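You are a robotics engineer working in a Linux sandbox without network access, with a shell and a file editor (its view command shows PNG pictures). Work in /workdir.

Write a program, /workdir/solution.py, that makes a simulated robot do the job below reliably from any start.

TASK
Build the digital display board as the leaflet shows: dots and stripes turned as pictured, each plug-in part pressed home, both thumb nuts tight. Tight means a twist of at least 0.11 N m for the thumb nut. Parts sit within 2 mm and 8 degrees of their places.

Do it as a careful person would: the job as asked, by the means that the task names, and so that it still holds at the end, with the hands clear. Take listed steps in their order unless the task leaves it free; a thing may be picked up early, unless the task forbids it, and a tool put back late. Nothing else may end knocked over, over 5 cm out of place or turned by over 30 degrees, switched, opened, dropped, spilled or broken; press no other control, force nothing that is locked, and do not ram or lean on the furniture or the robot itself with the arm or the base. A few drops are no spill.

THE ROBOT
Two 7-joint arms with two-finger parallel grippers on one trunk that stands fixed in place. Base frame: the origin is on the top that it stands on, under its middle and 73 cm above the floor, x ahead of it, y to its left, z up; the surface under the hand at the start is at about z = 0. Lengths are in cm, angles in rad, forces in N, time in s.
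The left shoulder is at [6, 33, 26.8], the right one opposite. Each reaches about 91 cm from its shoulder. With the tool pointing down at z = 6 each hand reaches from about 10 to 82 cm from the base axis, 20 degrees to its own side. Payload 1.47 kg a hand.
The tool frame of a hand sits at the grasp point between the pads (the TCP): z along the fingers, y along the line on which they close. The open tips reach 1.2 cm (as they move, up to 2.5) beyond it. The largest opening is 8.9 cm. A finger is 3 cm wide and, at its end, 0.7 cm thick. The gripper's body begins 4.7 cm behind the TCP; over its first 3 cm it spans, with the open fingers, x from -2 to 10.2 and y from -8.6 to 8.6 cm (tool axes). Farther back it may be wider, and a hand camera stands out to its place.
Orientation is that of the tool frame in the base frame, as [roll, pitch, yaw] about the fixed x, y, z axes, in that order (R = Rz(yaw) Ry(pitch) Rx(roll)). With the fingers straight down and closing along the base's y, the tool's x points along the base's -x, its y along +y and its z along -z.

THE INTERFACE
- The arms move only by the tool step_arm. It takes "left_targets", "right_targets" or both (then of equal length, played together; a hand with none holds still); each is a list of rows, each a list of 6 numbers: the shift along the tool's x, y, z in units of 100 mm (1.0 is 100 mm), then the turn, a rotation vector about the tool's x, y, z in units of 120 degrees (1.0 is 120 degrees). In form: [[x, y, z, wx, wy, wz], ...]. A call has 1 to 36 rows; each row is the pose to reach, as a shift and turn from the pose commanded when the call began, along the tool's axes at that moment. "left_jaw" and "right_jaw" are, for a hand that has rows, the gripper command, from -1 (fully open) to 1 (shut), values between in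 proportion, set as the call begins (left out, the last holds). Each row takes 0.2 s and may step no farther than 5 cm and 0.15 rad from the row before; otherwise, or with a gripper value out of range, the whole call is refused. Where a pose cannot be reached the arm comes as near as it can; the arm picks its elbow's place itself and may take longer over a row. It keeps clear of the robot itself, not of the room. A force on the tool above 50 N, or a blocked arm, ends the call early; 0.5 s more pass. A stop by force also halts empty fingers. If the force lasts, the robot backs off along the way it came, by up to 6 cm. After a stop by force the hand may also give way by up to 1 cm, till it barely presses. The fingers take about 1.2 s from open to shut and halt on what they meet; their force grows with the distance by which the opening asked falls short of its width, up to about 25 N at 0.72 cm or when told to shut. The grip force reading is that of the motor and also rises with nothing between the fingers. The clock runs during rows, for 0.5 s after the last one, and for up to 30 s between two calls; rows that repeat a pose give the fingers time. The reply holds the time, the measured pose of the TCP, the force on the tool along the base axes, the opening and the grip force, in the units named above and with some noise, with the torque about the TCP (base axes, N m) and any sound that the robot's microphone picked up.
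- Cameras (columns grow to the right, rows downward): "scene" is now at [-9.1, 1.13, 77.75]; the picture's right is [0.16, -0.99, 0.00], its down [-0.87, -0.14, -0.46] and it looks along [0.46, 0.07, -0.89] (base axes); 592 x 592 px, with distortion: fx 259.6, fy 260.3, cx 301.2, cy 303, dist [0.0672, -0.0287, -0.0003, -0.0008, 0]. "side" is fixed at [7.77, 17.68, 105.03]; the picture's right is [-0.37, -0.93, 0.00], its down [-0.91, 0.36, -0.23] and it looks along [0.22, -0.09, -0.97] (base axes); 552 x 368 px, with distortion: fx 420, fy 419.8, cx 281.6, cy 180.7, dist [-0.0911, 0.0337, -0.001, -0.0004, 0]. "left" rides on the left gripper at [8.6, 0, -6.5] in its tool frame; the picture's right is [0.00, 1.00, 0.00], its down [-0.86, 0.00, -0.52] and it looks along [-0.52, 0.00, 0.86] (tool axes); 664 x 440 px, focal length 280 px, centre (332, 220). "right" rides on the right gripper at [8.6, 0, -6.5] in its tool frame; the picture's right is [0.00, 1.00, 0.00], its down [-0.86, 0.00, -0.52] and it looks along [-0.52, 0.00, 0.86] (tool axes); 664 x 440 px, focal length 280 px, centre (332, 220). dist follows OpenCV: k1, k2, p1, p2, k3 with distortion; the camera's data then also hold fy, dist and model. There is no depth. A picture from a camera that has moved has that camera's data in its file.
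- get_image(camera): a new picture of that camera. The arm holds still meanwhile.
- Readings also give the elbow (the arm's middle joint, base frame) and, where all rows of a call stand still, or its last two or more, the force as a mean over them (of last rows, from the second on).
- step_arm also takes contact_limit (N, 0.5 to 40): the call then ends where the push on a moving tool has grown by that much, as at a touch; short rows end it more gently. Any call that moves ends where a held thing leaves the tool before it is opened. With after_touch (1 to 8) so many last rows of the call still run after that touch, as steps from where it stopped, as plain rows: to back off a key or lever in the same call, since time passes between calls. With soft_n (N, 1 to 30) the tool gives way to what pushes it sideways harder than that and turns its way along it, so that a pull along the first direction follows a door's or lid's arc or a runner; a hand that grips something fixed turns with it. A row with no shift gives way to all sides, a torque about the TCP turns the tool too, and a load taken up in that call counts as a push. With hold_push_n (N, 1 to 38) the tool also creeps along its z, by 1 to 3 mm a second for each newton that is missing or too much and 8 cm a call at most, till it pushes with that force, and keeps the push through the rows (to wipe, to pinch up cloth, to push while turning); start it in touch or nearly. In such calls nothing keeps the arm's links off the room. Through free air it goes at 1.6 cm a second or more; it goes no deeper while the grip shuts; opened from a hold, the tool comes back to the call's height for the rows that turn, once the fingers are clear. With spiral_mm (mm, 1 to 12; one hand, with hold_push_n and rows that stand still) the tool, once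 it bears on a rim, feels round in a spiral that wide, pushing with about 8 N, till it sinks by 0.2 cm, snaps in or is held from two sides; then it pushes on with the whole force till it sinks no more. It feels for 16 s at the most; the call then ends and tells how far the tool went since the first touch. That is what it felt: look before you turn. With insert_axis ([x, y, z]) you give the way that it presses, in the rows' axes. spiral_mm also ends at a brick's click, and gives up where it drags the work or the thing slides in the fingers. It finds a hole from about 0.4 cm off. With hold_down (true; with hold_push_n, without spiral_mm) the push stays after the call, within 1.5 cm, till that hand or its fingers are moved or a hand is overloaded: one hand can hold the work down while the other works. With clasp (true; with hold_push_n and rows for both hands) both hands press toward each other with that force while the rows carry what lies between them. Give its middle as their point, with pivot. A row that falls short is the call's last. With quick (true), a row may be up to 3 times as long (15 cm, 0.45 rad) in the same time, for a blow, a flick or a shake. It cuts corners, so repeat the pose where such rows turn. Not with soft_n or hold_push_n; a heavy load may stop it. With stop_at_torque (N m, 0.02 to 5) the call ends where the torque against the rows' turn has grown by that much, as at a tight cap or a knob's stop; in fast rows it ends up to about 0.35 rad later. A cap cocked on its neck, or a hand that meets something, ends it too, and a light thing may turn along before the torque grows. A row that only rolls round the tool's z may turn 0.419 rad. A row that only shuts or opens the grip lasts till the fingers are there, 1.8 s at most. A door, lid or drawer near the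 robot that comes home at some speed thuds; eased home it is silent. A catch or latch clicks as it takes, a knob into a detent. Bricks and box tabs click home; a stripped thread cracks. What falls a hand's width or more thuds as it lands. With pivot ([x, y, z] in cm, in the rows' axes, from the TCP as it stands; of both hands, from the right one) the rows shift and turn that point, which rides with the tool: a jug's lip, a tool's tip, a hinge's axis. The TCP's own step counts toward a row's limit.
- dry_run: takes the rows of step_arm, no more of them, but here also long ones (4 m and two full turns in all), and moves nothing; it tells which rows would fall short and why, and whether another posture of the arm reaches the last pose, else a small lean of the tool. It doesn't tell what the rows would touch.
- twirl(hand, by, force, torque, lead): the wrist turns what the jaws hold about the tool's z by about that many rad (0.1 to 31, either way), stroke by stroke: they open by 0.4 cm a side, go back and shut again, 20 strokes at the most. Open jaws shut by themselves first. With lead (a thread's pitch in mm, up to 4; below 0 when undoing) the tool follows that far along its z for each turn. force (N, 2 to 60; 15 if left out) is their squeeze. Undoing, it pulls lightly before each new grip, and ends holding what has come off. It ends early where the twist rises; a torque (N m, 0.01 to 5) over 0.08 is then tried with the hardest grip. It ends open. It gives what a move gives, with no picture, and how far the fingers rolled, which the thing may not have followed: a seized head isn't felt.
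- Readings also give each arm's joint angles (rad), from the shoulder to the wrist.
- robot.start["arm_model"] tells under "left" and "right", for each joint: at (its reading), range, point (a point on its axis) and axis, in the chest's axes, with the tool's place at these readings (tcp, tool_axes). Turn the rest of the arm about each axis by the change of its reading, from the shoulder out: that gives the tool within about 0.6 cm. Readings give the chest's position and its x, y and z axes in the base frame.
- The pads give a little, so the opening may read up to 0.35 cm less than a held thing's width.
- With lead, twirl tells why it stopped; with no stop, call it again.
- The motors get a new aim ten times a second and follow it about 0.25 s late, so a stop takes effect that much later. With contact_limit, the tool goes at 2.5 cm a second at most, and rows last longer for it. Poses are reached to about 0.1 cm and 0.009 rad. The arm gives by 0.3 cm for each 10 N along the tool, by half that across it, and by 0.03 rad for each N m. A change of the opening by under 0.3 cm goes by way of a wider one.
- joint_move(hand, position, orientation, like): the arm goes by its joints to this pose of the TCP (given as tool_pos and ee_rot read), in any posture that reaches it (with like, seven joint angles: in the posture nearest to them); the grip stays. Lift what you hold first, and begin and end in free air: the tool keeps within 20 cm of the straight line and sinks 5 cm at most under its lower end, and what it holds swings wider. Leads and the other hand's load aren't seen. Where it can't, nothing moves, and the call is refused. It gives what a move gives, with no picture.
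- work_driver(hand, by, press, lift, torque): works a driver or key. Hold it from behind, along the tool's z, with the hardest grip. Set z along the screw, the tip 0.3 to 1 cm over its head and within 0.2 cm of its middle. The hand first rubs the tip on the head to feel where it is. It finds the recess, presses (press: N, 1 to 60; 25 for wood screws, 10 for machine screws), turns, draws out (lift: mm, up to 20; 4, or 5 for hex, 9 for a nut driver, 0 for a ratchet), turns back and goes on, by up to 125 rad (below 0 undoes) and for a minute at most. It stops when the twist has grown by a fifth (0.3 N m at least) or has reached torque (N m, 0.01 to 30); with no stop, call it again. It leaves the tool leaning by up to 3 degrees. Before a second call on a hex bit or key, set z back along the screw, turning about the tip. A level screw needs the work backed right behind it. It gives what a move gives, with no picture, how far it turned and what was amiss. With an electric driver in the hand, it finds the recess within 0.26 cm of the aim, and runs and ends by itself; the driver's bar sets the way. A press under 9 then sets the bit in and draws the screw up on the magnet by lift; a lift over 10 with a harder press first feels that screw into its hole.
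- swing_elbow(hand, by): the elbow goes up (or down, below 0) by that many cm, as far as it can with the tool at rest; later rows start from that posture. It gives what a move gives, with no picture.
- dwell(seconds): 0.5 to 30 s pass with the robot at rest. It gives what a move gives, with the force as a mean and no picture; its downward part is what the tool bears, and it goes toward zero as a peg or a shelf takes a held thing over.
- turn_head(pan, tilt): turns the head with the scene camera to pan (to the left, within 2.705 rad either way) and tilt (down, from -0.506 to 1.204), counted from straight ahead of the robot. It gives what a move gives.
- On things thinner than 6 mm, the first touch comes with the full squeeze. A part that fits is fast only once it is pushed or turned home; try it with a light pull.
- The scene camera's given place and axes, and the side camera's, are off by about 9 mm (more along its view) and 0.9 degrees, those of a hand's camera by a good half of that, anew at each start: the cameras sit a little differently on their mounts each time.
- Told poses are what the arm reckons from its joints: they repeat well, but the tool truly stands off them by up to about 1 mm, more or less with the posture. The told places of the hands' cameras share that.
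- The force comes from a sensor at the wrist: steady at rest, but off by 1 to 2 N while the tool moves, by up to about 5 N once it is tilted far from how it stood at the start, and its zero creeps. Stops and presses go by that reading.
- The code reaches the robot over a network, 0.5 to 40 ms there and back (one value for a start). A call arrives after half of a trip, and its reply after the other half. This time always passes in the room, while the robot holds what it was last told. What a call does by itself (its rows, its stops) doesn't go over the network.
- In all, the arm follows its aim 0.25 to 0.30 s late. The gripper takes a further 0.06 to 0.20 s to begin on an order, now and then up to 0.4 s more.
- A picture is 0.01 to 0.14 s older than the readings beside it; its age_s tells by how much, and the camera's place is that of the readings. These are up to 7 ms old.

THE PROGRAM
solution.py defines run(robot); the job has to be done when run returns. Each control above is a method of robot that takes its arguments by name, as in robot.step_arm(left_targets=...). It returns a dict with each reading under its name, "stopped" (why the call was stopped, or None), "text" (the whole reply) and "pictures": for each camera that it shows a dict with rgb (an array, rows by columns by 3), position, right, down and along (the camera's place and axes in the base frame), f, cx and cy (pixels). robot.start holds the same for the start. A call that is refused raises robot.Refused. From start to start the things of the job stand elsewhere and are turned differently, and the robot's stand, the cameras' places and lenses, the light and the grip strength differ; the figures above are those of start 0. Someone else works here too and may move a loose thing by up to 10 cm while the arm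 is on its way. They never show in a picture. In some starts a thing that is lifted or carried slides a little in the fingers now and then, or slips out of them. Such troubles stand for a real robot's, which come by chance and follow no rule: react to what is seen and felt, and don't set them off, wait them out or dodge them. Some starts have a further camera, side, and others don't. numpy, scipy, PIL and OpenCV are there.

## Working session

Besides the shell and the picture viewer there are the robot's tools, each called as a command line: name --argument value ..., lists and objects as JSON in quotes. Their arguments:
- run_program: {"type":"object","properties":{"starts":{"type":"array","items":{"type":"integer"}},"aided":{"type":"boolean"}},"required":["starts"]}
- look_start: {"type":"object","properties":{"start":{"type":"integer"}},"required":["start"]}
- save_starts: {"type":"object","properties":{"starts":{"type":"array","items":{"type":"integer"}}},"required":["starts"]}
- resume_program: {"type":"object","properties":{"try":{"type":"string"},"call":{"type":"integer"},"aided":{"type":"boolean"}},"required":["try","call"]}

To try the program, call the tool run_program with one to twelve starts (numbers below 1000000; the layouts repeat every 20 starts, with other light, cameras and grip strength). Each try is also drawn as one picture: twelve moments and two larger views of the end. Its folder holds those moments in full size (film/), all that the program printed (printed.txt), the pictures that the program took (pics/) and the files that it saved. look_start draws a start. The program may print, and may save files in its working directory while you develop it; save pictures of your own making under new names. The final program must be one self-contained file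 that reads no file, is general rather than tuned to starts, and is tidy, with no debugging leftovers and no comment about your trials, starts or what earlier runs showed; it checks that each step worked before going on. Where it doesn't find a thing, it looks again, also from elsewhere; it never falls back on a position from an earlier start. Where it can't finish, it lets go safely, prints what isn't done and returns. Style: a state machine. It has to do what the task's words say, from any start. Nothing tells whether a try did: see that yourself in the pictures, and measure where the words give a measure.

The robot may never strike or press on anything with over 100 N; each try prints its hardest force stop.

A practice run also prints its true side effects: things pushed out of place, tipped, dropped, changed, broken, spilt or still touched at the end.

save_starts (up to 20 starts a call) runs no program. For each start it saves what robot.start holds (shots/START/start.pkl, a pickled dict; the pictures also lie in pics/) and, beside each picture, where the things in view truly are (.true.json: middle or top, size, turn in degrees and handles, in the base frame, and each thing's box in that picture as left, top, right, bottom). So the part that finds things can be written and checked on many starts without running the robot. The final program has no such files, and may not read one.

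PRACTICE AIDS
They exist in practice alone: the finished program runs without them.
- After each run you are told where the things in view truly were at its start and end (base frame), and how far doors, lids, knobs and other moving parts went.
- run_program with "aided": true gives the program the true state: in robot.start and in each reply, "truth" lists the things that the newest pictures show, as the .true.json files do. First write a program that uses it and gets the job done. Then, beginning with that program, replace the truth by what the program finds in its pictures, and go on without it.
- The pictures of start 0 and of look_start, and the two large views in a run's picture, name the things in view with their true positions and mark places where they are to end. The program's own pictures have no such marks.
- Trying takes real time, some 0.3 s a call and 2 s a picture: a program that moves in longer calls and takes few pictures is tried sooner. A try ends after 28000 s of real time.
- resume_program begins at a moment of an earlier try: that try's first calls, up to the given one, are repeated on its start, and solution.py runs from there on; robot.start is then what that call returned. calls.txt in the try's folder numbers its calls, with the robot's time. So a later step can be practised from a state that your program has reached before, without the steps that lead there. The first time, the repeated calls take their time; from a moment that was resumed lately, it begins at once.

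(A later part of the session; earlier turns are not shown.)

```bash
cd /workdir && cat src/e_view.py src/f_fit.py
```

```text
# ----------------------------------------------------------------------------
# Pictures
# ----------------------------------------------------------------------------

# How each paint looks: mean and spread of log red/green, log green/blue and log brightness against the table nearby.
LOOKS = {
    "wood": [(0.25, 0.29, 0.0, 0.03, 0.04, 0.08, 0.97), (0.22, 0.21, -0.03, 0.03, 0.05, 0.14, 0.03)],
    "pine": [(0.23, 0.31, 0.02, 0.03, 0.04, 0.11, 1.0)],
    "pink": [(0.39, -0.05, 0.08, 0.03, 0.03, 0.1, 1.0)],
    "green": [(-0.41, 0.29, -0.43, 0.07, 0.04, 0.1, 0.49), (-0.58, 0.38, -0.44, 0.06, 0.04, 0.1, 0.31),
              (-0.23, 0.18, -0.32, 0.08, 0.05, 0.19, 0.2)],
    "navy": [(-0.2, -0.3, -0.33, 0.04, 0.04, 0.11, 0.52), (-0.11, -0.22, -0.36, 0.04, 0.04, 0.12, 0.48)],
    "paper": [(0.03, 0.02, 0.25, 0.04, 0.04, 0.2, 1.0)],
    "print": [(0.03, 0.02, 0.25, 0.04, 0.04, 0.2, 0.5), (-0.3, 0.2, -0.3, 0.3, 0.2, 0.4, 0.5)],
    "black": [(0.05, -0.01, -0.62, 0.03, 0.03, 0.17, 0.79), (0.18, 0.15, -0.44, 0.04, 0.06, 0.31, 0.16),
              (0.06, 0.02, -0.13, 0.03, 0.03, 0.33, 0.06)],
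    "face": [(0.07, 0.02, -0.6, 0.04, 0.04, 0.16, 0.67), (0.08, 0.05, 0.07, 0.03, 0.03, 0.35, 0.33)],
    "white": [(0.06, 0.04, 0.49, 0.03, 0.03, 0.14, 0.87), (0.06, 0.03, -0.35, 0.03, 0.03, 0.33, 0.13)],
    "grey": [(0.07, 0.02, 0.38, 0.03, 0.04, 0.17, 0.84), (0.0, -0.08, 0.12, 0.04, 0.04, 0.31, 0.16)],
    "text": [(0.04, 0.02, 0.02, 0.02, 0.03, 0.17, 0.76), (0.05, 0.0, -0.51, 0.03, 0.03, 0.16, 0.24)],
    "red": [(0.95, 0.14, -0.35, 0.08, 0.06, 0.13, 0.6), (0.61, 0.13, -0.11, 0.17, 0.11, 0.22, 0.4)],
    "yellow": [(0.2, 0.94, 0.13, 0.03, 0.14, 0.12, 0.71), (0.17, 0.58, 0.27, 0.05, 0.18, 0.15, 0.29)],
    "orange": [(0.41, 0.79, 0.04, 0.04, 0.14, 0.13, 0.76), (0.32, 0.42, 0.16, 0.04, 0.09, 0.18, 0.24)],
    "blue": [(-0.29, -0.52, -0.25, 0.08, 0.05, 0.14, 0.53), (-0.11, -0.39, -0.05, 0.07, 0.08, 0.2, 0.29),
             (0.06, -0.16, 0.16, 0.08, 0.13, 0.25, 0.18)],
    "brown": [(0.54, 0.21, -0.43, 0.07, 0.06, 0.14, 0.64), (0.28, 0.11, 0.0, 0.09, 0.07, 0.19, 0.36)],
    "stripe": [(0.06, 0.0, 0.45, 0.04, 0.05, 0.15, 0.92), (0.0, -0.18, 0.13, 0.04, 0.07, 0.25, 0.08)],
    "metal": [(0.06, 0.01, 0.31, 0.04, 0.04, 0.2, 0.68), (0.17, 0.16, 0.12, 0.03, 0.05, 0.21, 0.27),
              (-0.06, -0.02, -0.08, 0.07, 0.09, 0.29, 0.05)],
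    "lid": [(0.2, 0.14, 0.14, 0.04, 0.07, 0.15, 0.52), (0.07, -0.01, 0.41, 0.03, 0.05, 0.18, 0.48)],
    "nylon": [(0.07, 0.04, 0.4, 0.03, 0.04, 0.14, 0.7), (0.12, 0.12, 0.31, 0.03, 0.04, 0.19, 0.3)],
    "wire": [(0.2, 0.15, -0.07, 0.04, 0.06, 0.22, 0.55), (0.08, 0.01, 0.39, 0.04, 0.05, 0.23, 0.29),
             (0.12, -0.1, -0.2, 0.1, 0.1, 0.24, 0.16)],
    "mirror": [(0.16, 0.2, 0.32, 0.03, 0.03, 0.13, 0.6), (0.16, 0.2, 0.32, 0.03, 0.03, 0.13, 0.3),
               (0.09, 0.04, 0.42, 0.03, 0.04, 0.13, 0.1)],
    "brass": [(0.25, 0.66, -0.09, 0.03, 0.08, 0.21, 0.79), (0.05, 0.29, 0.55, 0.05, 0.22, 0.14, 0.21)],
    "knurl": [(0.37, 0.9, -0.2, 0.03, 0.13, 0.13, 0.57), (0.24, 0.45, 0.16, 0.04, 0.16, 0.13, 0.43)],
    "glass": [(1.05, 0.16, -1.33, 0.02, 0.07, 0.16, 0.5), (0.92, 0.11, -1.1, 0.1, 0.09, 0.24, 0.2),
              (0.56, 0.04, -1.2, 0.13, 0.05, 0.22, 0.3)],
    "hole": [(0.05, 0.06, -0.11, 0.03, 0.04, 0.47, 0.77), (0.26, 0.73, -0.39, 0.05, 0.15, 0.29, 0.23)],
    "pit": [(0.05, -0.01, -1.05, 0.03, 0.03, 0.38, 0.91), (0.57, -0.08, -0.74, 0.11, 0.03, 0.35, 0.09)],
    "pins": [(0.16, 0.14, -0.16, 0.03, 0.04, 0.29, 0.55), (0.12, 0.05, -0.58, 0.04, 0.05, 0.25, 0.1),
             (0.25, 0.3, -0.05, 0.04, 0.06, 0.19, 0.1), (0.06, 0.02, 0.42, 0.04, 0.04, 0.22, 0.25)],
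}
PAINTS = list(LOOKS)
# Shade darkens a paint and tints it like the table. Odds of each depth of shade on level, slanted and upright faces:
SHADES = np.outer([0, 0.25, 0.5, 0.75, 1, 1.25], [0.11, 0.13, -0.7])
SHADE_ODDS = np.array([[0.85, 0.1, 0.03, 0.012, 0.005, 0.003], [0.3, 0.3, 0.2, 0.12, 0.06, 0.02], [0.03, 0.08, 0.17, 0.3, 0.3, 0.12]])
# The large surfaces by which the light is judged (table, foam, board, fixture): mean look and spread of the hue.
GROUNDS = np.float32([[0.25, 0.3, 0, 0.035, 0.04], [0.39, -0.04, 0.06, 0.04, 0.04], [-0.45, 0.33, -0.45, 0.16, 0.08], [-0.16, -0.26, -0.38, 0.07, 0.06]])

# Colours are binned, more finely near that of the table; the last bin stands for pixels that tell nothing.
BINS = np.array([44, 44, 28])
BIN_MIDDLE, BIN_SCALE, BIN_STEP = np.array([0.2, 0.2, -0.3]), np.array([0.2, 0.2, 1.0]), np.array([0.1, 0.11, 0.085])
BLIND = BINS.prod()


def colour_bins(features):
    index = np.clip(np.arcsinh((features - BIN_MIDDLE) / BIN_SCALE) / BIN_STEP + BINS / 2, 0, BINS - 1).astype(np.uint16)
    return ((index[..., 0] * BINS[1] + index[..., 1]) * BINS[2] + index[..., 2]).astype(np.uint16)


def paint_costs():
    """For each paint, slope of the face and colour bin, how unlikely the face is to look like that."""
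    scales = [BIN_MIDDLE[i] + BIN_SCALE[i] * np.sinh((np.arange(BINS[i]) + 0.5 - BINS[i] / 2) * BIN_STEP[i]) for i in range(3)]
    table = np.zeros((len(PAINTS), len(SHADE_ODDS), BLIND + 1), np.float32)
    for rows, blobs in zip(table, LOOKS.values()):
        blobs = np.array(blobs)
        means = blobs[:, :3] + SHADES[:, None]
        bells = [np.exp(-0.5 * ((scales[i] - means[..., i, None]) / blobs[:, 3 + i, None]) ** 2) / blobs[:, 3 + i, None] for i in range(3)]
        density = np.einsum("k,ska,skb,skc->sabc", blobs[:, 6], *bells).reshape(len(SHADES), -1)
        rows[:, :-1] = -np.log(SHADE_ODDS @ density + 3)
    return table.reshape(-1, BLIND + 1)


COSTS = paint_costs()


def look_of(paints, upward):
    """The rows of COSTS for paints on faces whose normals have these upward parts."""
    return 3 * paints + (upward < 0.85) + (upward < 0.3)


def log_colour(rgb):
    r, g, b = cv2.split(np.log(cv2.GaussianBlur(rgb.astype(np.float32), (0, 0), 0.6) + 8))
    return cv2.merge([r - g, g - b, (r + 2 * g + b) / 4])


def colour_cast(colour):
    """By how much a picture's hues are off, going by the table, the paper and the other large surfaces."""
    chroma = colour[::5, ::5, :2][colour[::5, ::5, 2] > np.log(55)]
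    hues = np.arange(-1.2, 1.21, 0.02)
    counts = np.histogram2d(*chroma.T, [hues, hues])[0].astype(np.float32)
    grid = np.stack(np.meshgrid(hues[20:-20], hues[20:-20], indexing="ij"), -1)
    surfaces = np.vstack([GROUNDS, LOOKS["paper"][0][:5]])
    odds = np.exp(-0.5 * (((grid[:, :, None] - surfaces[:, :2]) / surfaces[:, 3:]) ** 2).sum(3)) @ [60, 10, 8, 8, 35]
    fit = cv2.matchTemplate(counts, np.log1p(odds).astype(np.float32), cv2.TM_CCORR)
    casts = grid[:len(fit), :len(fit)] + 0.41
    cast = casts.reshape(-1, 2)[np.argmax(fit * np.exp(-np.sum(casts ** 2, 2)))]
    table = np.linalg.norm(chroma - GROUNDS[0, :2] - cast, axis=1) < 0.08
    return np.float32(np.median(chroma[table], axis=0) - GROUNDS[0, :2] if table.any() else cast)


def told_pose(picture):
    axes = np.array([picture["right"], picture["down"], picture["along"]], float).T
    return pose(picture["position"], Rotation.from_matrix(axes).as_matrix())


class Camera:
    """A hand camera: where the robot says it is mounted, how far off it truly sits, and its colour cast."""

    def __init__(self, picture, tool):
        self.told_mount = inv(tool) @ told_pose(picture)
        self.error = np.eye(4)
        self.focal, self.centre = float(picture["f"]), np.float32([picture["cx"], picture["cy"]]) - 0.5
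        self.casts = []

    def balance(self, colour):
        """Take the colour cast out of a picture, going by this and the first few others."""
        if len(self.casts) < 9:
            self.casts.append(colour_cast(colour))
        colour[..., :2] -= np.median(self.casts, axis=0)


class View:
    """A picture from a hand camera, with what is known to be in the way."""

    def __init__(self, picture, camera, tool, opening, balls, held=None):
        self.rgb = np.asarray(picture["rgb"])
        self.smooth = cv2.GaussianBlur(self.rgb, (0, 0), 0.7)
        self.camera, self.opening, self.balls = camera, opening, balls
        self.tool, self.held = tool, held
        self.size = np.array(self.rgb.shape[1::-1])
        self.blocked = self.colours = self.bins = self.ground = None
        self.develop()

    eye = property(lambda self: self.tool @ self.camera.told_mount @ self.camera.error)

    def develop(self):
        self.blocked = self._blocked()
        self.colours = self._colours()

    def pixels(self, local):
        return local[..., :2] / np.maximum(local[..., 2:], 0.5) * self.camera.focal + self.camera.centre

    def project(self, points):
        return self.pixels(apply(inv(self.eye), points))

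    def rays(self, pixels):
        flat = (np.asarray(pixels, float) - self.camera.centre) / self.camera.focal
        return unit(np.concatenate([flat, np.ones_like(flat[..., :1])], -1)) @ self.eye[:3, :3].T

    def at_height(self, pixels, z):
        rays, origin = self.rays(pixels), self.eye[:3, 3]
        return origin + rays * (z - origin[2]) / np.minimum(rays[..., 2:], -1e-3)

    def offsets(self, pixels):
        """Places in the flattened picture; those outside it fall on its blind border."""
        u, v = (np.clip(pixels[..., i] + 0.5, 0, self.size[i] - 1).astype(np.int32) for i in (0, 1))
        return v * np.int32(self.size[0]) + u

    def sees(self, points):
        return ~self.blocked.ravel()[self.offsets(self.project(points))]

    def grid(self, step):
        return np.stack(np.meshgrid(*[(np.arange(n // step) + 0.5) * step - 0.5 for n in self.size]), -1)

    def enlarged(self, coarse):
        return cv2.resize(coarse, tuple(self.size), interpolation=cv2.INTER_LINEAR)

    def draw(self, canvas, solids, T, value=None):
        """Fill in the faces that the solids turn to the camera, with the value or their paints."""
        local = inv(self.eye) @ T
        eye = inv(local)[:3, 3]
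        for solid in solids:
            corners = apply(local, solid.corners)
            for k in np.flatnonzero(solid.normals @ eye > solid.offsets):
                loop = in_front(corners[solid.faces[k]])
                if len(loop) > 2:
                    outline = np.round(self.pixels(loop) * 8).astype(np.int32)
                    look = look_of(PAINTS.index(solid.paints[k]), T[2, :3] @ solid.normals[k])
                    cv2.fillConvexPoly(canvas, outline, int(look) if value is None else value, shift=3)

    def expect(self, things):
        """Work out how well the table and the things on it, as (shape, pose) from the bottom up, explain each pixel."""
        self.bins = self.colours.copy()
        paints = np.full(self.bins.shape, look_of(PAINTS.index("wood"), 1), np.uint8)
        for shape, T in things:
            self.draw(paints, shape.in_drawing_order(apply(inv(T), self.eye[:3, 3])), T)
        near = np.ones((3, 3), np.uint8)
        layers = paints, cv2.dilate(paints, near), cv2.erode(paints, near)
        self.ground = np.minimum.reduce([COSTS[layer, self.bins] for layer in layers]).astype(np.float16)
        for shape, T in things:
            if shape is LEAFLET:
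                self.overlook(shape.solids, shifted(T, -0.3 * T[:3, 0]))
        return paints

    def overlook(self, solids, T):
        """From now on the pixels that show these solids tell nothing."""
        mask = np.zeros(self.bins.shape, np.uint8)
        self.draw(mask, solids, T, 1)
        covered = cv2.dilate(mask, np.ones((5, 5), np.uint8)) > 0
        self.bins[covered], self.ground[covered] = BLIND, 0

    def _blocked(self):
        """The pixels that show the robot itself or what it holds."""
        rays = self.rays(self.grid(4))
        reach = self.balls[:, :3] - self.eye[:3, 3]
        along = rays @ reach.T
        arms = ((np.sum(reach ** 2, 1) - along ** 2 < self.balls[:, 3] ** 2) & (along > 0)).any(2)
        mask = self.enlarged(arms.astype(np.uint8))
        self.draw(mask, STAND.solids, np.eye(4), 1)
        self.draw(mask, finger_solids(self.opening), self.tool, 1)
        if self.held:
            self.draw(mask, self.held[0].shape.solids, self.tool @ self.held[1], 1)
        mask = cv2.dilate(mask, np.ones((9, 9) if self.camera.error[:3, 3].any() else (29, 29), np.uint8))
        mask[[0, -1]] = mask[:, [0, -1]] = 1
        return mask > 0

    def _colours(self):
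        """Each pixel's colour, with the light that falls there taken out."""
        colour = log_colour(self.rgb)
        self.camera.balance(colour)
        small = colour[2::4, 2::4]
        match = np.exp(-0.25 * (((small[:, :, None, :2] - GROUNDS[:, :2]) / GROUNDS[:, 3:]) ** 2).sum(3))
        samples, trust = small[..., 2] - GROUNDS[match.argmax(2), 2], match.max(2) * ~self.blocked[2::4, 2::4]
        light = np.full_like(samples, np.sum(samples * trust) / (trust.sum() + 1e-6))
        for blur, slack in ((12, 1.0), (5, 0.35), (3, 0.2)):
            weight = trust * np.exp(-0.5 * ((samples - light) / slack) ** 2)
            light = (cv2.GaussianBlur(samples * weight, (0, 0), blur) + 0.02 * light) / (cv2.GaussianBlur(weight, (0, 0), blur) + 0.02)
        colour[..., 2] -= self.enlarged(light)
        return np.where(self.blocked, BLIND, colour_bins(colour)).astype(np.uint16)


def in_front(loop, near=1.0):
    """The part of a polygon, in camera axes, that lies in front of the camera."""
    if loop[:, 2].min() >= near:
        return loop
    kept = []
    for a, b in zip(loop, np.roll(loop, -1, 0)):
        if a[2] >= near:
            kept.append(a)
        if (a[2] < near) != (b[2] < near):
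            kept.append(a + (b - a) * (near - a[2]) / (b[2] - a[2]))
    return np.array(kept)

# ----------------------------------------------------------------------------
# Fitting shapes to pictures
# ----------------------------------------------------------------------------

RANDOM = np.random.default_rng(0)


def nudged(T, centre, moves):
    """The pose T after each of the moves: a shift and a rotation vector about the centre, in base axes."""
    moves = np.atleast_2d(moves)
    turns = Rotation.from_rotvec(moves[:, 3:]).as_matrix()
    poses = np.tile(np.eye(4), (len(moves), 1, 1))
    poses[:, :3, :3] = turns @ T[:3, :3]
    poses[:, :3, 3] = turns @ (T[:3, 3] - centre) + centre + moves[:, :3]
    return poses


def likeness(views, shape, poses, step, shaded=False):
    """How much better than the ground behind it the shape explains the pictures at each pose, and its area in them.

    With `shaded`, faces that the shape itself hides are left out; that is slower.
    """
    points, areas, paints = shape.skin(step)
    poses = np.reshape(poses, (-1, 4, 4))
    score, area, whole = np.zeros((3, len(poses)))
    batch = 1 + 60000 // len(points)
    for some in (slice(i, i + batch) for i in range(0, len(poses), batch)):
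        looks = look_of(paints, poses[some, 2, :3] @ unit(areas).T) * (BLIND + 1)
        for view in views:
            local = (inv(view.eye) @ poses[some]).astype(np.float32)
            seen = points @ local[:, :3, :3].transpose(0, 2, 1) + local[:, None, :3, 3]
            eyes = -np.einsum("nab,na->nb", local[:, :3, :3], local[:, :3, 3])
            weight = np.maximum(0, eyes @ areas.T - np.sum(areas * points, 1)) * view.camera.focal ** 2 / np.maximum(seen[..., 2], 3) ** 3
            if shaded:
                weight *= [~shape.hides(points, eye) for eye in eyes]
            at = view.offsets(view.pixels(seen))
            bins = view.bins.ravel()[at]
            score[some] += np.sum(weight * (view.ground.ravel()[at] - COSTS.ravel()[looks + bins]), 1)
            area[some] += np.sum(weight * (bins != BLIND), 1)
            whole[some] += weight.sum(1)
    return score, np.maximum(area, whole / 2)


def climb(score, T, centre, play, rounds=8, tries=100):
    """The best pose near T, found by drawing poses ever closer round the best ones so far."""
    mean, cover = np.zeros(6), play.T @ play
    for _ in range(rounds):
        moves = np.vstack([mean, RANDOM.multivariate_normal(mean, cover, tries)])
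        best = moves[np.argsort(-score(nudged(T, centre, moves)))[:tries // 8]]
        cover = 0.3 * cover + 0.7 * (best - mean).T @ (best - mean) / len(best)
        mean = best.mean(0)
    return nudged(T, centre, mean)[0]


class Outline:
    """The edges of a shape as they are found in a picture, within `reach` pixels of where its pose puts them."""

    def __init__(self, view, shape, T, reach, others=(), among=None, with_print=False):
        self.view = view
        points, steps, one, two, paints, printed = shape.edges
        eye = apply(inv(T), view.eye[:3, 3])
        first, second = np.sum(one * (eye - points), 1) > 0, np.sum(two * (eye - points), 1) > 0
        keep = ((first ^ second) | (first & second & (paints[:, 0] != paints[:, 1]))) & (~printed | (with_print or reach < 2.5))
        keep &= among(points) if among else view.sees(apply(T, points))
        for blocker, place, grow in [(shape, T, -0.005), *[(*other, 0.08) for other in others]]:
            keep[keep] = ~blocker.hides(apply(inv(place) @ T, points[keep]), apply(inv(place), view.eye[:3, 3]), grow)
        self.points = points[keep]
        self.pixels = view.project(apply(T, self.points))
        along = view.project(apply(T, self.points + steps[keep])) - self.pixels
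        self.normals = unit(along)[:, ::-1] * [1, -1]
        self.lengths = np.minimum(np.linalg.norm(along, axis=1), 4)
        self.weights, self.slopes = self.lengths, np.zeros((0, 1))
        if keep.any():
            self._search(unit(along), reach)

    def _search(self, along, reach):
        across = np.arange(-reach - 1, reach + 1.1, 0.5)
        line = self.pixels[:, None] + across[:, None] * self.normals[:, None]
        lines = [(line + k * along[:, None]).astype(np.float32) for k in (-1, 0, 1)]
        profile = sum(cv2.remap(self.view.smooth, places, None, cv2.INTER_LINEAR).astype(np.float32) for places in lines)
        slope = self.slopes = np.linalg.norm(profile[:, 2:] - profile[:, :-2], axis=2) / (profile[:, 1:-1].mean((1, 2)) + 90)[:, None]
        peaks = slope[:, 1:-1] * (slope[:, 1:-1] >= np.maximum(slope[:, 2:], slope[:, :-2]))
        i = (peaks * np.exp(-0.5 * (across[2:-2] / reach) ** 2)).argmax(1)
        rows = np.arange(len(i))
        before, top, after = (slope[rows, i + k] for k in range(3))
        offset = across[2 + i] + np.clip(0.25 * (before - after) / np.minimum(before - 2 * top + after, -1e-6), -0.5, 0.5)
        self.pixels = self.pixels + offset[:, None] * self.normals
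        self.weights = self.lengths * np.clip((peaks[rows, i] - 0.03) / 0.08, 0, 1)

    def misses(self, T):
        return np.sum((self.view.project(apply(T, self.points)) - self.pixels) * self.normals, 1)


def share_found(outlines, poses):
    found = sum(outline.weights @ np.exp(-outline.misses(T) ** 2) for outline, T in zip(outlines, poses))
    return found / (sum(outline.lengths.sum() for outline in outlines) + 1e-6)


def descend(misses, weights, spread, scale, guess=0):
    """The values, each about zero within its spread, that make the misses least. Misses over `scale` count little."""
    spread = np.asarray(spread, float)
    guess = guess + np.zeros(len(spread))
    start = misses(guess)
    slopes = np.stack([(misses(guess + 1e-3 * row) - start) / 1e-3 for row in np.diag(spread)], 1)
    x = guess / spread
    start = start - slopes @ x
    for _ in range(5):
        trust = 0.1 * weights / (scale ** 2 + (start + slopes @ x) ** 2)
        x = -np.linalg.solve((slopes.T * trust) @ slopes + np.eye(len(x)), (slopes.T * trust) @ start)
    return x * spread


def snug(views, shape, T, play, reaches=(3, 2, 1.5), others=(), among=None):
    """The pose near T at which the edges fit best, and the share of the edges that are found there."""
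    start, centre, x = T, apply(T, shape.centre), 0
    for reach in reaches:
        outlines = [Outline(view, shape, T, reach, others, among) for view in views]

        def misses(values):
            moved = nudged(start, centre, values @ play)[0]
            return np.concatenate([outline.misses(moved) for outline in outlines])

        x = descend(misses, np.concatenate([outline.weights for outline in outlines]), np.ones(len(play)), reach / 4, x)
        T = nudged(start, centre, x @ play)[0]
    return T, share_found(outlines, [T] * len(outlines))


def lined_up(views, shape, T, span, others=()):
    """The pose T shifted over the table, by up to the span, to where the most of its edges lie on edges in the pictures."""
    shifts = np.stack(np.meshgrid(*[np.linspace(-span, span, 25)] * 2), -1).reshape(-1, 2)
    scores = np.zeros(len(shifts))
    for view in views:
        outline = Outline(view, shape, T, 16, others, with_print=True)
        rates = np.array([outline.misses(shifted(T, 0.1 * axis)) - outline.misses(T) for axis in (X, Y)]) / 0.1
        plain = np.clip((outline.slopes - 0.03) / 0.15, 0, 1)
        at = np.clip(np.round(2 * shifts @ rates + (plain.shape[1] - 1) / 2), 0, plain.shape[1] - 1).astype(int)
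        scores += plain[np.arange(len(plain)), at] @ outline.lengths
    return shifted(T, np.r_[shifts[scores.argmax()], 0])


def level(shift, turn):
    """The play of a thing that stays flat on the table: each row is a likely move, as `nudged` takes it."""
    return np.diag([shift, shift, 0, 0, 0, turn])[[0, 1, 5]]


def free(shift, turn):
    return np.diag([shift] * 3 + [turn] * 3)


def difference(a, b):
    """The shift and the rotation vector that lead from the pose b to a, in base axes."""
    return np.r_[a[:3, 3] - b[:3, 3], rotvec(a[:3, :3] @ b[:3, :3].T)]


def calibrate(camera, views, board):
    """Find how the camera truly sits, from pictures that show the fingers and the board with the hand turned different ways.

    Returns the board's pose, and the least share of edges found on the board or the fingers.
    """
    sightings, shares = [], []
    for view in views:
        T = climb(lambda poses: likeness([view], BOARD, poses, 0.5)[0], board, board[:3, 3], level(1.2, 0.04))
        T = climb(lambda poses: likeness([view], BOARD, poses, 0.4)[0], T, T[:3, 3], np.diag([0.2, 0.2, 0.5, 0.015, 0.015, 0.01]), 6, 60)
        T, share = snug([view], BOARD, T, free(0.3, 0.02), (5, 3, 2, 1.5))
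        sightings.append(inv(view.eye) @ T)
        shares.append(share)
    fingers = [Shape(finger_solids(view.opening), 0.08) for view in views]
    spread = np.r_[free(0.4, 0.006).diagonal(), 1, 1, 0.003]
    x = np.zeros(len(spread))
    for reach in (0, 9, 6, 4, 2.5, 1.5, 1.5):
        outlines = [Outline(view, shape, view.tool, reach, among=lambda p: p[:, 2] > fingertip(view.opening) - 2.8)
                    for view, shape in zip(views, fingers) if reach]

        def misses(values):
            camera.error, place = twist(values[:6]), board @ twist(np.r_[values[6:8], 0, 0, 0, values[8]])
            apart = [difference(view.eye @ T, place) / free(0.05, 0.002).diagonal() * (reach + 1) / 12 for view, T in zip(views, sightings)]
            return np.concatenate(apart + [outline.misses(outline.view.tool) for outline in outlines])

        weights = np.concatenate([np.full(6 * len(views), 90)] + [outline.weights / 3 for outline in outlines])
        x = descend(misses, weights, spread, (reach + 1) / 4 if reach else 3, x)
        misses(x)
    for view in views:
        view.develop()
    return board @ twist(np.r_[x[6:8], 0, 0, 0, x[8]]), min(np.median(shares), share_found(outlines, [view.tool for view in views]))
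```

```bash
cd /workdir && cat src/g_arm.py src/h_scene.py
```

```text
# ----------------------------------------------------------------------------
# Moving the arms
# ----------------------------------------------------------------------------

TALLEST, CRUISE_HEIGHT = 4.9, 8.5
ROOM_MARGIN, HAND_MARGIN = 1.2, 0.5
CAMERA_PLACE, CAMERA_TILT = np.array([8.6, 0, -6.4]), 31.2


class Trouble(Exception):
    """A step did not work; the state machine decides how to go on."""


class NoWay(Trouble):
    """An arm can't get to where it should be."""


class Slipped(Trouble):
    """A part has left the fingers."""

    def __init__(self, arm):
        super().__init__("the part slipped out of the fingers")
        self.place = arm.pose[:3, 3]


def between(a, b, shift_step, turn_step, long_way=False):
    """Poses from a (left out) to b, evenly spaced. The turn about the vertical may go the long way round."""
    turn = b[:3, :3] @ a[:3, :3].T
    spin = np.arctan2(turn[1, 0] - turn[0, 1], turn[0, 0] + turn[1, 1])
    tip = rotvec(rot(Z, -np.degrees(spin)) @ turn)
    if long_way:
        spin -= np.copysign(2 * np.pi, spin)
    shift = b[:3, 3] - a[:3, 3]
    n = int(max(np.linalg.norm(shift) / shift_step, np.hypot(spin, np.linalg.norm(tip)) / turn_step)) + 1
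    return [pose(a[:3, 3] + t * shift, rot(Z, np.degrees(t * spin)) @ twist(np.r_[0, 0, 0, t * tip])[:3, :3] @ a[:3, :3])
            for t in np.arange(1, n + 1) / n]


def through(poses, shift_step=3.5, turn_step=0.135):
    return [T for a, b in zip(poses, poses[1:]) for T in between(a, b, shift_step, turn_step)]


def hand_gap(room, poses):
    """The least gap between the room and the hand at any of the poses."""
    poses = np.reshape(poses, (-1, 4, 4))
    return (room.distance(HAND_BALLS[:, :3] @ poses[:, :3, :3].transpose(0, 2, 1) + poses[:, None, :3, 3]) - HAND_BALLS[:, 3]).min()


def lowest(T, balls=HAND_BALLS):
    return (apply(T, balls[:, :3])[:, 2] - balls[:, 3]).min()


def way_up(room, T, height=CRUISE_HEIGHT):
    """Poses from T to one where the whole hand is above that height; near the mast they also lead away from it."""
    rise = max(0.0, height - lowest(T))
    for away in (0, 3, 6, 9):
        way = [T, shifted(T, min(rise, 2.5) * Z), shifted(T, rise * Z + away * unit(T[:3, 3] * [1, 1, 0]))]
        if T[0, 3] > 22 or hand_gap(room, through(way, 1.0)) > min(2 * HAND_MARGIN, hand_gap(room, way[:2]) - 0.1):
            return way if away else way[::2]
    return way


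def looking(point, distance, side, lean, off=0.0):
    """The tool pose whose camera sees the point from that distance, `off` degrees from its axis away from the fingers."""
    R = downward(side, lean)
    ray = R @ rot(Y, off - CAMERA_TILT) @ Z
    return pose(np.asarray(point) - distance * ray - R @ CAMERA_PLACE, R)


class Arm:
    def __init__(self, rig, name):
        self.rig, self.name = rig, name
        self.chain = Chain(rig.reading["arm_model"][name], np.array(rig.reading["chest position"]))
        self.camera = Camera(rig.reading["pictures"][name], self.pose)
        self.aim = self.pose
        self.held, self.held_width = None, 0.0
        self.parked, self.unreached = None, []

    def _read(self, key):
        return np.array(self.rig.reading[f"{self.name}_{key}"], float)

    pose = property(lambda self: pose(self._read("tool_pos"), Rotation.from_euler("xyz", self._read("ee_rot")).as_matrix()))
    joints = property(lambda self: self._read("joint angles"))
    opening = property(lambda self: float(self._read("opening")))
    force = property(lambda self: self._read("ft_force"))
    torque = property(lambda self: self._read("ft_torque"))
    other = property(lambda self: self.rig.arms["right" if self.name == "left" else "left"])

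    def look(self):
        """A view from the hand's camera. The arm rests in free air then, so later moves count from where it truly stands."""
        self.aim = self.pose
        picture = self.rig.robot.get_image(camera=self.name)["pictures"][self.name]
        return View(picture, self.camera, self.pose, self.opening, self.balls_in_sight(), self.held)

    def holds(self, width):
        return width - min(0.35, 0.6 * width) < self.opening < width + 0.15

    def balls_in_sight(self):
        """Spheres (x, y, z, radius) round what the camera may see of the arms."""
        centres, radii = self.spheres(self.joints)
        others, _ = self.other.spheres(self.other.joints)
        return np.vstack([np.c_[centres[0], radii][:-len(HAND_BALLS) - 4], np.c_[others[0], radii + 1.5]])

    # -- plain moves

    def follow(self, poses, width=None, rest=0, **options):
        """Go through the poses, one to a row. Tells why the robot stopped, if it did."""
        poses = list(poses) + [poses[-1]] * rest
        if width is not None:
            options[f"{self.name}_jaw"] = float(np.clip(1 - 2 * width / FULL_OPENING, -1, 1))
        while poses:
            rows = []
            for T in poses[:36]:
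                step = inv(self.aim) @ T
                turn = rotvec(step[:3, :3])
                if rows and np.linalg.norm(turn) > 2.9:
                    break
                rows.append([float(v) for v in np.r_[step[:3, 3] / 10, turn / np.radians(120)]])
            stopped = self.rig.call("step_arm", **{f"{self.name}_targets": rows}, **options)["stopped"]
            if stopped and "line" in stopped:
                line = through([self.aim, self.aim, *poses[:len(rows)]], 0.02)
                self.aim = min(line, key=lambda T: np.linalg.norm(T[:3, 3] - self._read("tool_pos")))
            else:
                self.aim = self.pose if stopped else poses[len(rows) - 1]
            poses = poses[len(rows):]
            if self.held and not self.holds(self.held_width):
                raise Slipped(self)
            if stopped:
                return stopped
        return None

    def glide(self, *poses, step=3.5, **options):
        return self.follow(through([self.aim, *poses], step), **options)

    def stay(self, rows=1, **options):
        return self.follow([self.aim] * rows, **options)

    # -- moves that keep clear of the room

    def spheres(self, q):
        centres, radii = self.chain.spheres(q)
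        tools = self.chain.tool_at(q)
        hand = np.einsum("nab,kb->nka", tools[:, :3, :3], HAND_BALLS[:, :3]) + tools[:, None, :3, 3]
        return np.concatenate([centres, hand], 1), np.r_[radii, HAND_BALLS[:, 3]]

    def clearance(self, q):
        """The least gap, at each posture, to the room, the arm's own upper part and the other arm as it will stand by then."""
        centres, radii = self.spheres(q)
        gaps = self.rig.room.distance(centres) - radii
        links = slice(2, -len(HAND_BALLS))
        gap = np.minimum(gaps[:, links].min(1), gaps[:, links.stop:].min(1) + ROOM_MARGIN - HAND_MARGIN)
        gap = np.minimum(gap, self.rig.relief.under_balls(centres[:, links], radii[links]).min(1) + 0.5)
        hand = len(radii) - len(HAND_BALLS) - 4
        own = np.linalg.norm(centres[:, hand:, None] - centres[:, None, :5], axis=-1) - radii[hand:, None] - radii[:5]
        gap = np.minimum(gap, own.min((1, 2)) + 1.5)
        other = self.other
        others, other_radii = other.spheres(other.parked if other is self.rig.busy and other.parked is not None else other.joints)
        apart = cdist(centres.reshape(-1, 3), others[0]).reshape(len(centres), len(radii), -1) - radii[:, None] - other_radii
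        return np.minimum(gap, apart.min((1, 2)))

    def headroom(self, T, width=None):
        """How far the hand at T, with what it holds, is above anything that may stand on the table."""
        tips = [(x, y, fingertip(w)) for w in (self.opening, self.opening if width is None else width)
                for x in (-1.6, 1.6) for y in (-w / 2 - 0.7, w / 2 + 0.7)]
        if self.held:
            tips += list(apply(self.held[1], self.held[0].shape.corners))
        return min(apply(T, tips)[:, 2].min(), lowest(T, HAND_BALLS[:-HAND_TIPS])) - TALLEST

    def track(self, q, poses):
        """The postures (n x rows x 7) that the arm takes along the poses from the postures q, and which get through."""
        q = np.atleast_2d(q)
        path, good = [], np.ones(len(q), bool)
        for T in poses:
            after, reached = self.chain.solve(np.tile(T, (len(q), 1, 1)), q, rounds=8)
            good &= reached & (self.chain.slack(after) > 0.02) & (np.abs(after - q).max(1) < 0.8)
            path.append(after)
            q = after
            if not good.any():
                break
        return np.stack(path, 1), good

    def strain(self, q, poses):
        """How awkward it is to go through the poses from each of the postures q; infinite where it can't be done."""
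        path, good = self.track(q, poses)
        if not good.any():
            return np.full(len(good), np.inf)
        gap = self.clearance(path.reshape(-1, 7)).reshape(len(path), -1).min(1)
        slack = self.chain.slack(path).min(1)
        cost = (np.abs(path[:, -1, 2]) + 0.5 * np.abs(path[:, -1, 4]) + np.maximum(0, 5 - gap)
                + 8 * np.maximum(0, 0.2 - slack))
        return np.where(good & (gap > ROOM_MARGIN), cost, np.inf)

    def best_postures(self, poses):
        """Postures above the first pose from which all the poses are reached, the easiest first, and their strain."""
        way = way_up(self.rig.room, poses[0])
        q = self.chain.postures(poses[0]) if hand_gap(self.rig.room, poses) > HAND_MARGIN else np.zeros((0, 7))
        if len(q):
            path, good = self.track(q, through(way))
            q = path[good, -1]
        if not len(q):
            return q, np.zeros(0)
        cost = self.strain(q, way[-1:] + through([*way[::-1], *poses[1:]]))
        order = [i for i in np.argsort(cost) if np.isfinite(cost[i])]
        return q[order], cost[order]

    def reach_cost(self, *poses):
        for T in self.unreached:
            apart = difference(T, poses[0])
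            if np.linalg.norm(apart[:2]) < 2 and abs(apart[2]) < 6 and np.linalg.norm(apart[3:]) < 0.3:
                return np.inf
        cost = self.best_postures(poses)[1]
        return cost[0] if len(cost) else np.inf

    def _safe(self, path):
        """Whether a path of postures keeps its distance, or at least comes no closer than it starts."""
        gap = self.clearance(np.vstack([self.joints, path]))
        return gap.min() > min(ROOM_MARGIN, gap[0] - 0.15)

    def _go(self, poses, **options):
        stopped = self.follow(poses, **options)
        if stopped or np.linalg.norm(self.pose[:3, 3] - poses[-1][:3, 3]) > 0.6:
            raise Trouble(f"the {self.name} arm did not get through: {stopped or 'it fell short'}")

    def rise(self):
        way = way_up(self.rig.room, self.pose)
        if way[-1][2, 3] > self.pose[2, 3] + 0.3:
            self._go(through(way))

    def travel(self, target, then=(), width=None):
        """Go to the target, in a posture from which the poses `then` can be reached; over the top unless the straight way is free."""
        postures, costs = self.best_postures([target, *then])
        up, down = way_up(self.rig.room, self.pose), way_up(self.rig.room, target)[::-1]
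        routes = [through(up) + between(up[-1], down[0], 3.5, 0.135, way) + through(down) for way in (False, True)]
        if min(self.headroom(T, width) for T in through([self.pose, self.pose, target], 1.5, 0.1)) > -0.15:
            routes.insert(0, through([self.pose, target]))
        for route in routes:
            path, good = self.track(self.joints, route)
            if good[0] and self._safe(path[0]):
                cost = self.strain(path[:, -1], [target] + through([target, *then]))[0]
                if cost < (costs[0] + 1.2 if len(costs) else np.inf):
                    return self._go(route, width=width, rest=1)
        if len(postures):
            self.rise()
        if not any(self._swing(q) for q in postures[:4]):
            self.unreached += [target, *then]
            raise NoWay(f"the {self.name} arm finds no free way to {target[:3, 3].round(1)}")
        return self._go(through([self.pose, *down]), width=width, rest=1)

    def approach(self, target, then=(), width=None):
        """Go to a pose among the things on the table; the last stretch is slow and ends at a touch."""
        way = way_up(self.rig.room, target, lowest(target) - self.headroom(target, width))[::-1]
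        self.travel(way[0], [*way[1:], *then], width)
        if way[0][2, 3] > target[2, 3] + 0.02:
            self._go(through(way, 0.5), contact_limit=6, rest=1)

    def travel_to_any(self, ways, width=None):
        """Go to the first pose of the handiest of the ways, each a list of poses, and give that way."""
        turns = [np.linalg.norm(rotvec((inv(self.aim) @ way[0])[:3, :3])) for way in ways]
        costs = np.array([self.reach_cost(*way) for way in ways]) + turns
        for i in np.argsort(costs)[:min(4, np.isfinite(costs).sum())]:
            try:
                self.travel(ways[i][0], ways[i][1:], width)
                return ways[i]
            except NoWay:
                pass
        raise NoWay(f"the {self.name} arm reaches none of the places that it should go to")

    def park(self, places):
        """Get out of the other arm's way, in the same posture each time."""
        self.rise()
        if self.parked is None or not self._swing(self.parked):
            self.travel_to_any([[T] for T in places])
            self.parked = self.joints

    def _swing(self, goal):
        """Change to a posture by the joints, straight or by way of a raised one."""
        start = self.joints
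        middle = (start + goal) / 2
        raised = middle - [0, 0.3, 0, 0.1, 0, 0, 0]
        ahead = np.r_[self.chain.postures(pose(self.chain.shoulder + [30, -0.15 * self.chain.shoulder[1], -3], downward(0)))[0, :6], middle[6]]
        for stops in ([goal], [raised, goal], [ahead, goal]):
            path = np.vstack([np.linspace(a, b, 30) for a, b in zip([start] + stops, stops)])
            centres, radii = self.spheres(path)
            if self._safe(path) and (centres[:, :, 2] - radii).min() > CRUISE_HEIGHT - 2.5:
                try:
                    for q in stops:
                        self._joint_move(q)
                    return True
                except self.rig.robot.Refused:
                    start = self.joints
        return False

    def _joint_move(self, q):
        T = self.chain.tool_at(q)[0]
        reply = self.rig.call("joint_move", hand=self.name, position=T[:3, 3].tolist(), like=q.tolist(),
                              orientation=Rotation.from_matrix(T[:3, :3]).as_euler("xyz").tolist())
        self.aim = self.pose if reply["stopped"] else T
        if reply["stopped"]:
            raise Trouble(f"the {self.name} arm was stopped: {reply['stopped']}")


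class Rig:
    """The robot with its latest readings, and the room as far as it is known."""

    def __init__(self, robot):
        self.robot, self.reading = robot, robot.start
        self.room = self.relief = self.busy = None
        self.snaps = 0
        self.arms = {name: Arm(self, name) for name in ("left", "right")}

    def call(self, control, **arguments):
        self.reading = getattr(self.robot, control)(**arguments)
        self.snaps += bool(re.search(r"heard:.*snap", self.reading["text"]))
        return self.reading

# ----------------------------------------------------------------------------
# Finding the fixtures
# ----------------------------------------------------------------------------

FACING_ROBOT = rot(Z, -90)
PLAN_STEP = 0.5
PLAN = np.stack(np.meshgrid(np.arange(-5, 70, PLAN_STEP), np.arange(-65, 60, PLAN_STEP), [0.0], indexing="ij"), -1)[:, :, 0]


def rough_board(pictures):
    """Where pictures of any camera show a green board with a navy rim, or None."""
    green, navy, bare = np.zeros((3, *PLAN.shape[:2]), np.float32)
    for picture in pictures:
        local = apply(inv(told_pose(picture)), PLAN + 1.3 * Z)
        flat = local[..., :2] / np.maximum(local[..., 2:], 1)
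        square = np.sum(flat ** 2, -1, keepdims=True)
        k1, k2 = picture.get("dist", (0, 0))[:2]
        pixels = flat * (1 + k1 * square + k2 * square ** 2) * picture["f"] + [picture["cx"], picture["cy"]]
        pixels = np.where((square < 2.2) & (local[..., 2:] > 1), pixels, -9).astype(np.float32)
        colour = log_colour(np.asarray(picture["rgb"]))
        a, b = cv2.split(cv2.remap(colour[..., :2] - colour_cast(colour), pixels, None, cv2.INTER_LINEAR))
        green += (a < -0.15) & (b > 0.05)
        navy += (a < -0.08) & (b < -0.15)
        bare += (a > 0.13) & (b > 0.18)

    def within(layer, length, width):
        size = int(length / PLAN_STEP) | 1, int(width / PLAN_STEP) | 1
        return cv2.boxFilter(layer, -1, size, normalize=False, borderType=cv2.BORDER_CONSTANT) * PLAN_STEP ** 2

    score = (2 * within(green, 19, 12) - within(green, 29, 20) + 2 * (within(navy, 24, 14) - within(navy, 17, 10))
             - within(bare, 22, 12))
    return pose(PLAN.reshape(-1, 3)[score.argmax()], FACING_ROBOT) if score.max() > 25 else None


def evidence(views, paint, z):
    """For each point of the plan at the height z, how much better the paint explains it than what is known so far."""
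    total, count = np.zeros((2, *PLAN.shape[:2]), np.float32)
    for view in views:
        at = view.offsets(view.project(PLAN + z * Z))
        bins = view.bins.ravel()[at]
        weight = (bins != BLIND) * (20 / np.linalg.norm(PLAN - view.eye[:3, 3], axis=2)) ** 4
        total += weight * (view.ground.ravel()[at] - COSTS[look_of(paint, 1), bins])
        count += weight
    return total / (count + 0.05)


def seek(views, shape, headings=range(0, 360, 5)):
    """Where a large thing stands on the table, and the share of its edges that are found there."""
    points, areas, paints = shape.skin(0.5)
    low = (areas[:, 2] > 0) & (points[:, 2] < 4)
    layers = {layer: evidence(views, *layer) for layer in set(zip(paints[low], np.round(points[low, 2] + 0.01)))}
    half = int(np.linalg.norm(points[low], axis=1).max() / PLAN_STEP) + 6
    starts = []
    for degrees in headings:
        cells = np.round(points @ rot(Z, degrees)[:2].T / PLAN_STEP).astype(int) + half
        score = 0
        for (paint, z), layer in layers.items():
            stencil = np.zeros((2 * half + 1, 2 * half + 1), np.float32)
            chosen = low & (paints == paint) & (np.round(points[:, 2] + 0.01) == z)
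            np.add.at(stencil, tuple(cells[chosen].T), areas[chosen, 2])
            stencil -= 0.8 * cv2.GaussianBlur(stencil, (0, 0), 3)
            score = score + cv2.filter2D(layer, -1, stencil, borderType=cv2.BORDER_CONSTANT)
        starts.append((score.max(), pose(PLAN.reshape(-1, 3)[score.argmax()], rot(Z, degrees))))
    fits = []
    for _ in range(2):
        if starts:
            T = max(starts, key=lambda start: start[0])[1]
            starts = [start for start in starts if angle_between(start[1][:3, 0], T[:3, 0]) > 45]
            near = sorted(views, key=lambda view: -view.sees(apply(T, points[low][::7])).sum())[:5]
            T = climb(lambda poses: likeness(near, shape, poses, 0.6)[0], T, T[:3, 3], level(0.5, 0.04), 6, 60)
            fits.append(snug(near, shape, T, level(0.3, 0.02), (5, 3, 2, 1.5)))
    return max(fits, key=lambda fit: fit[1])
```

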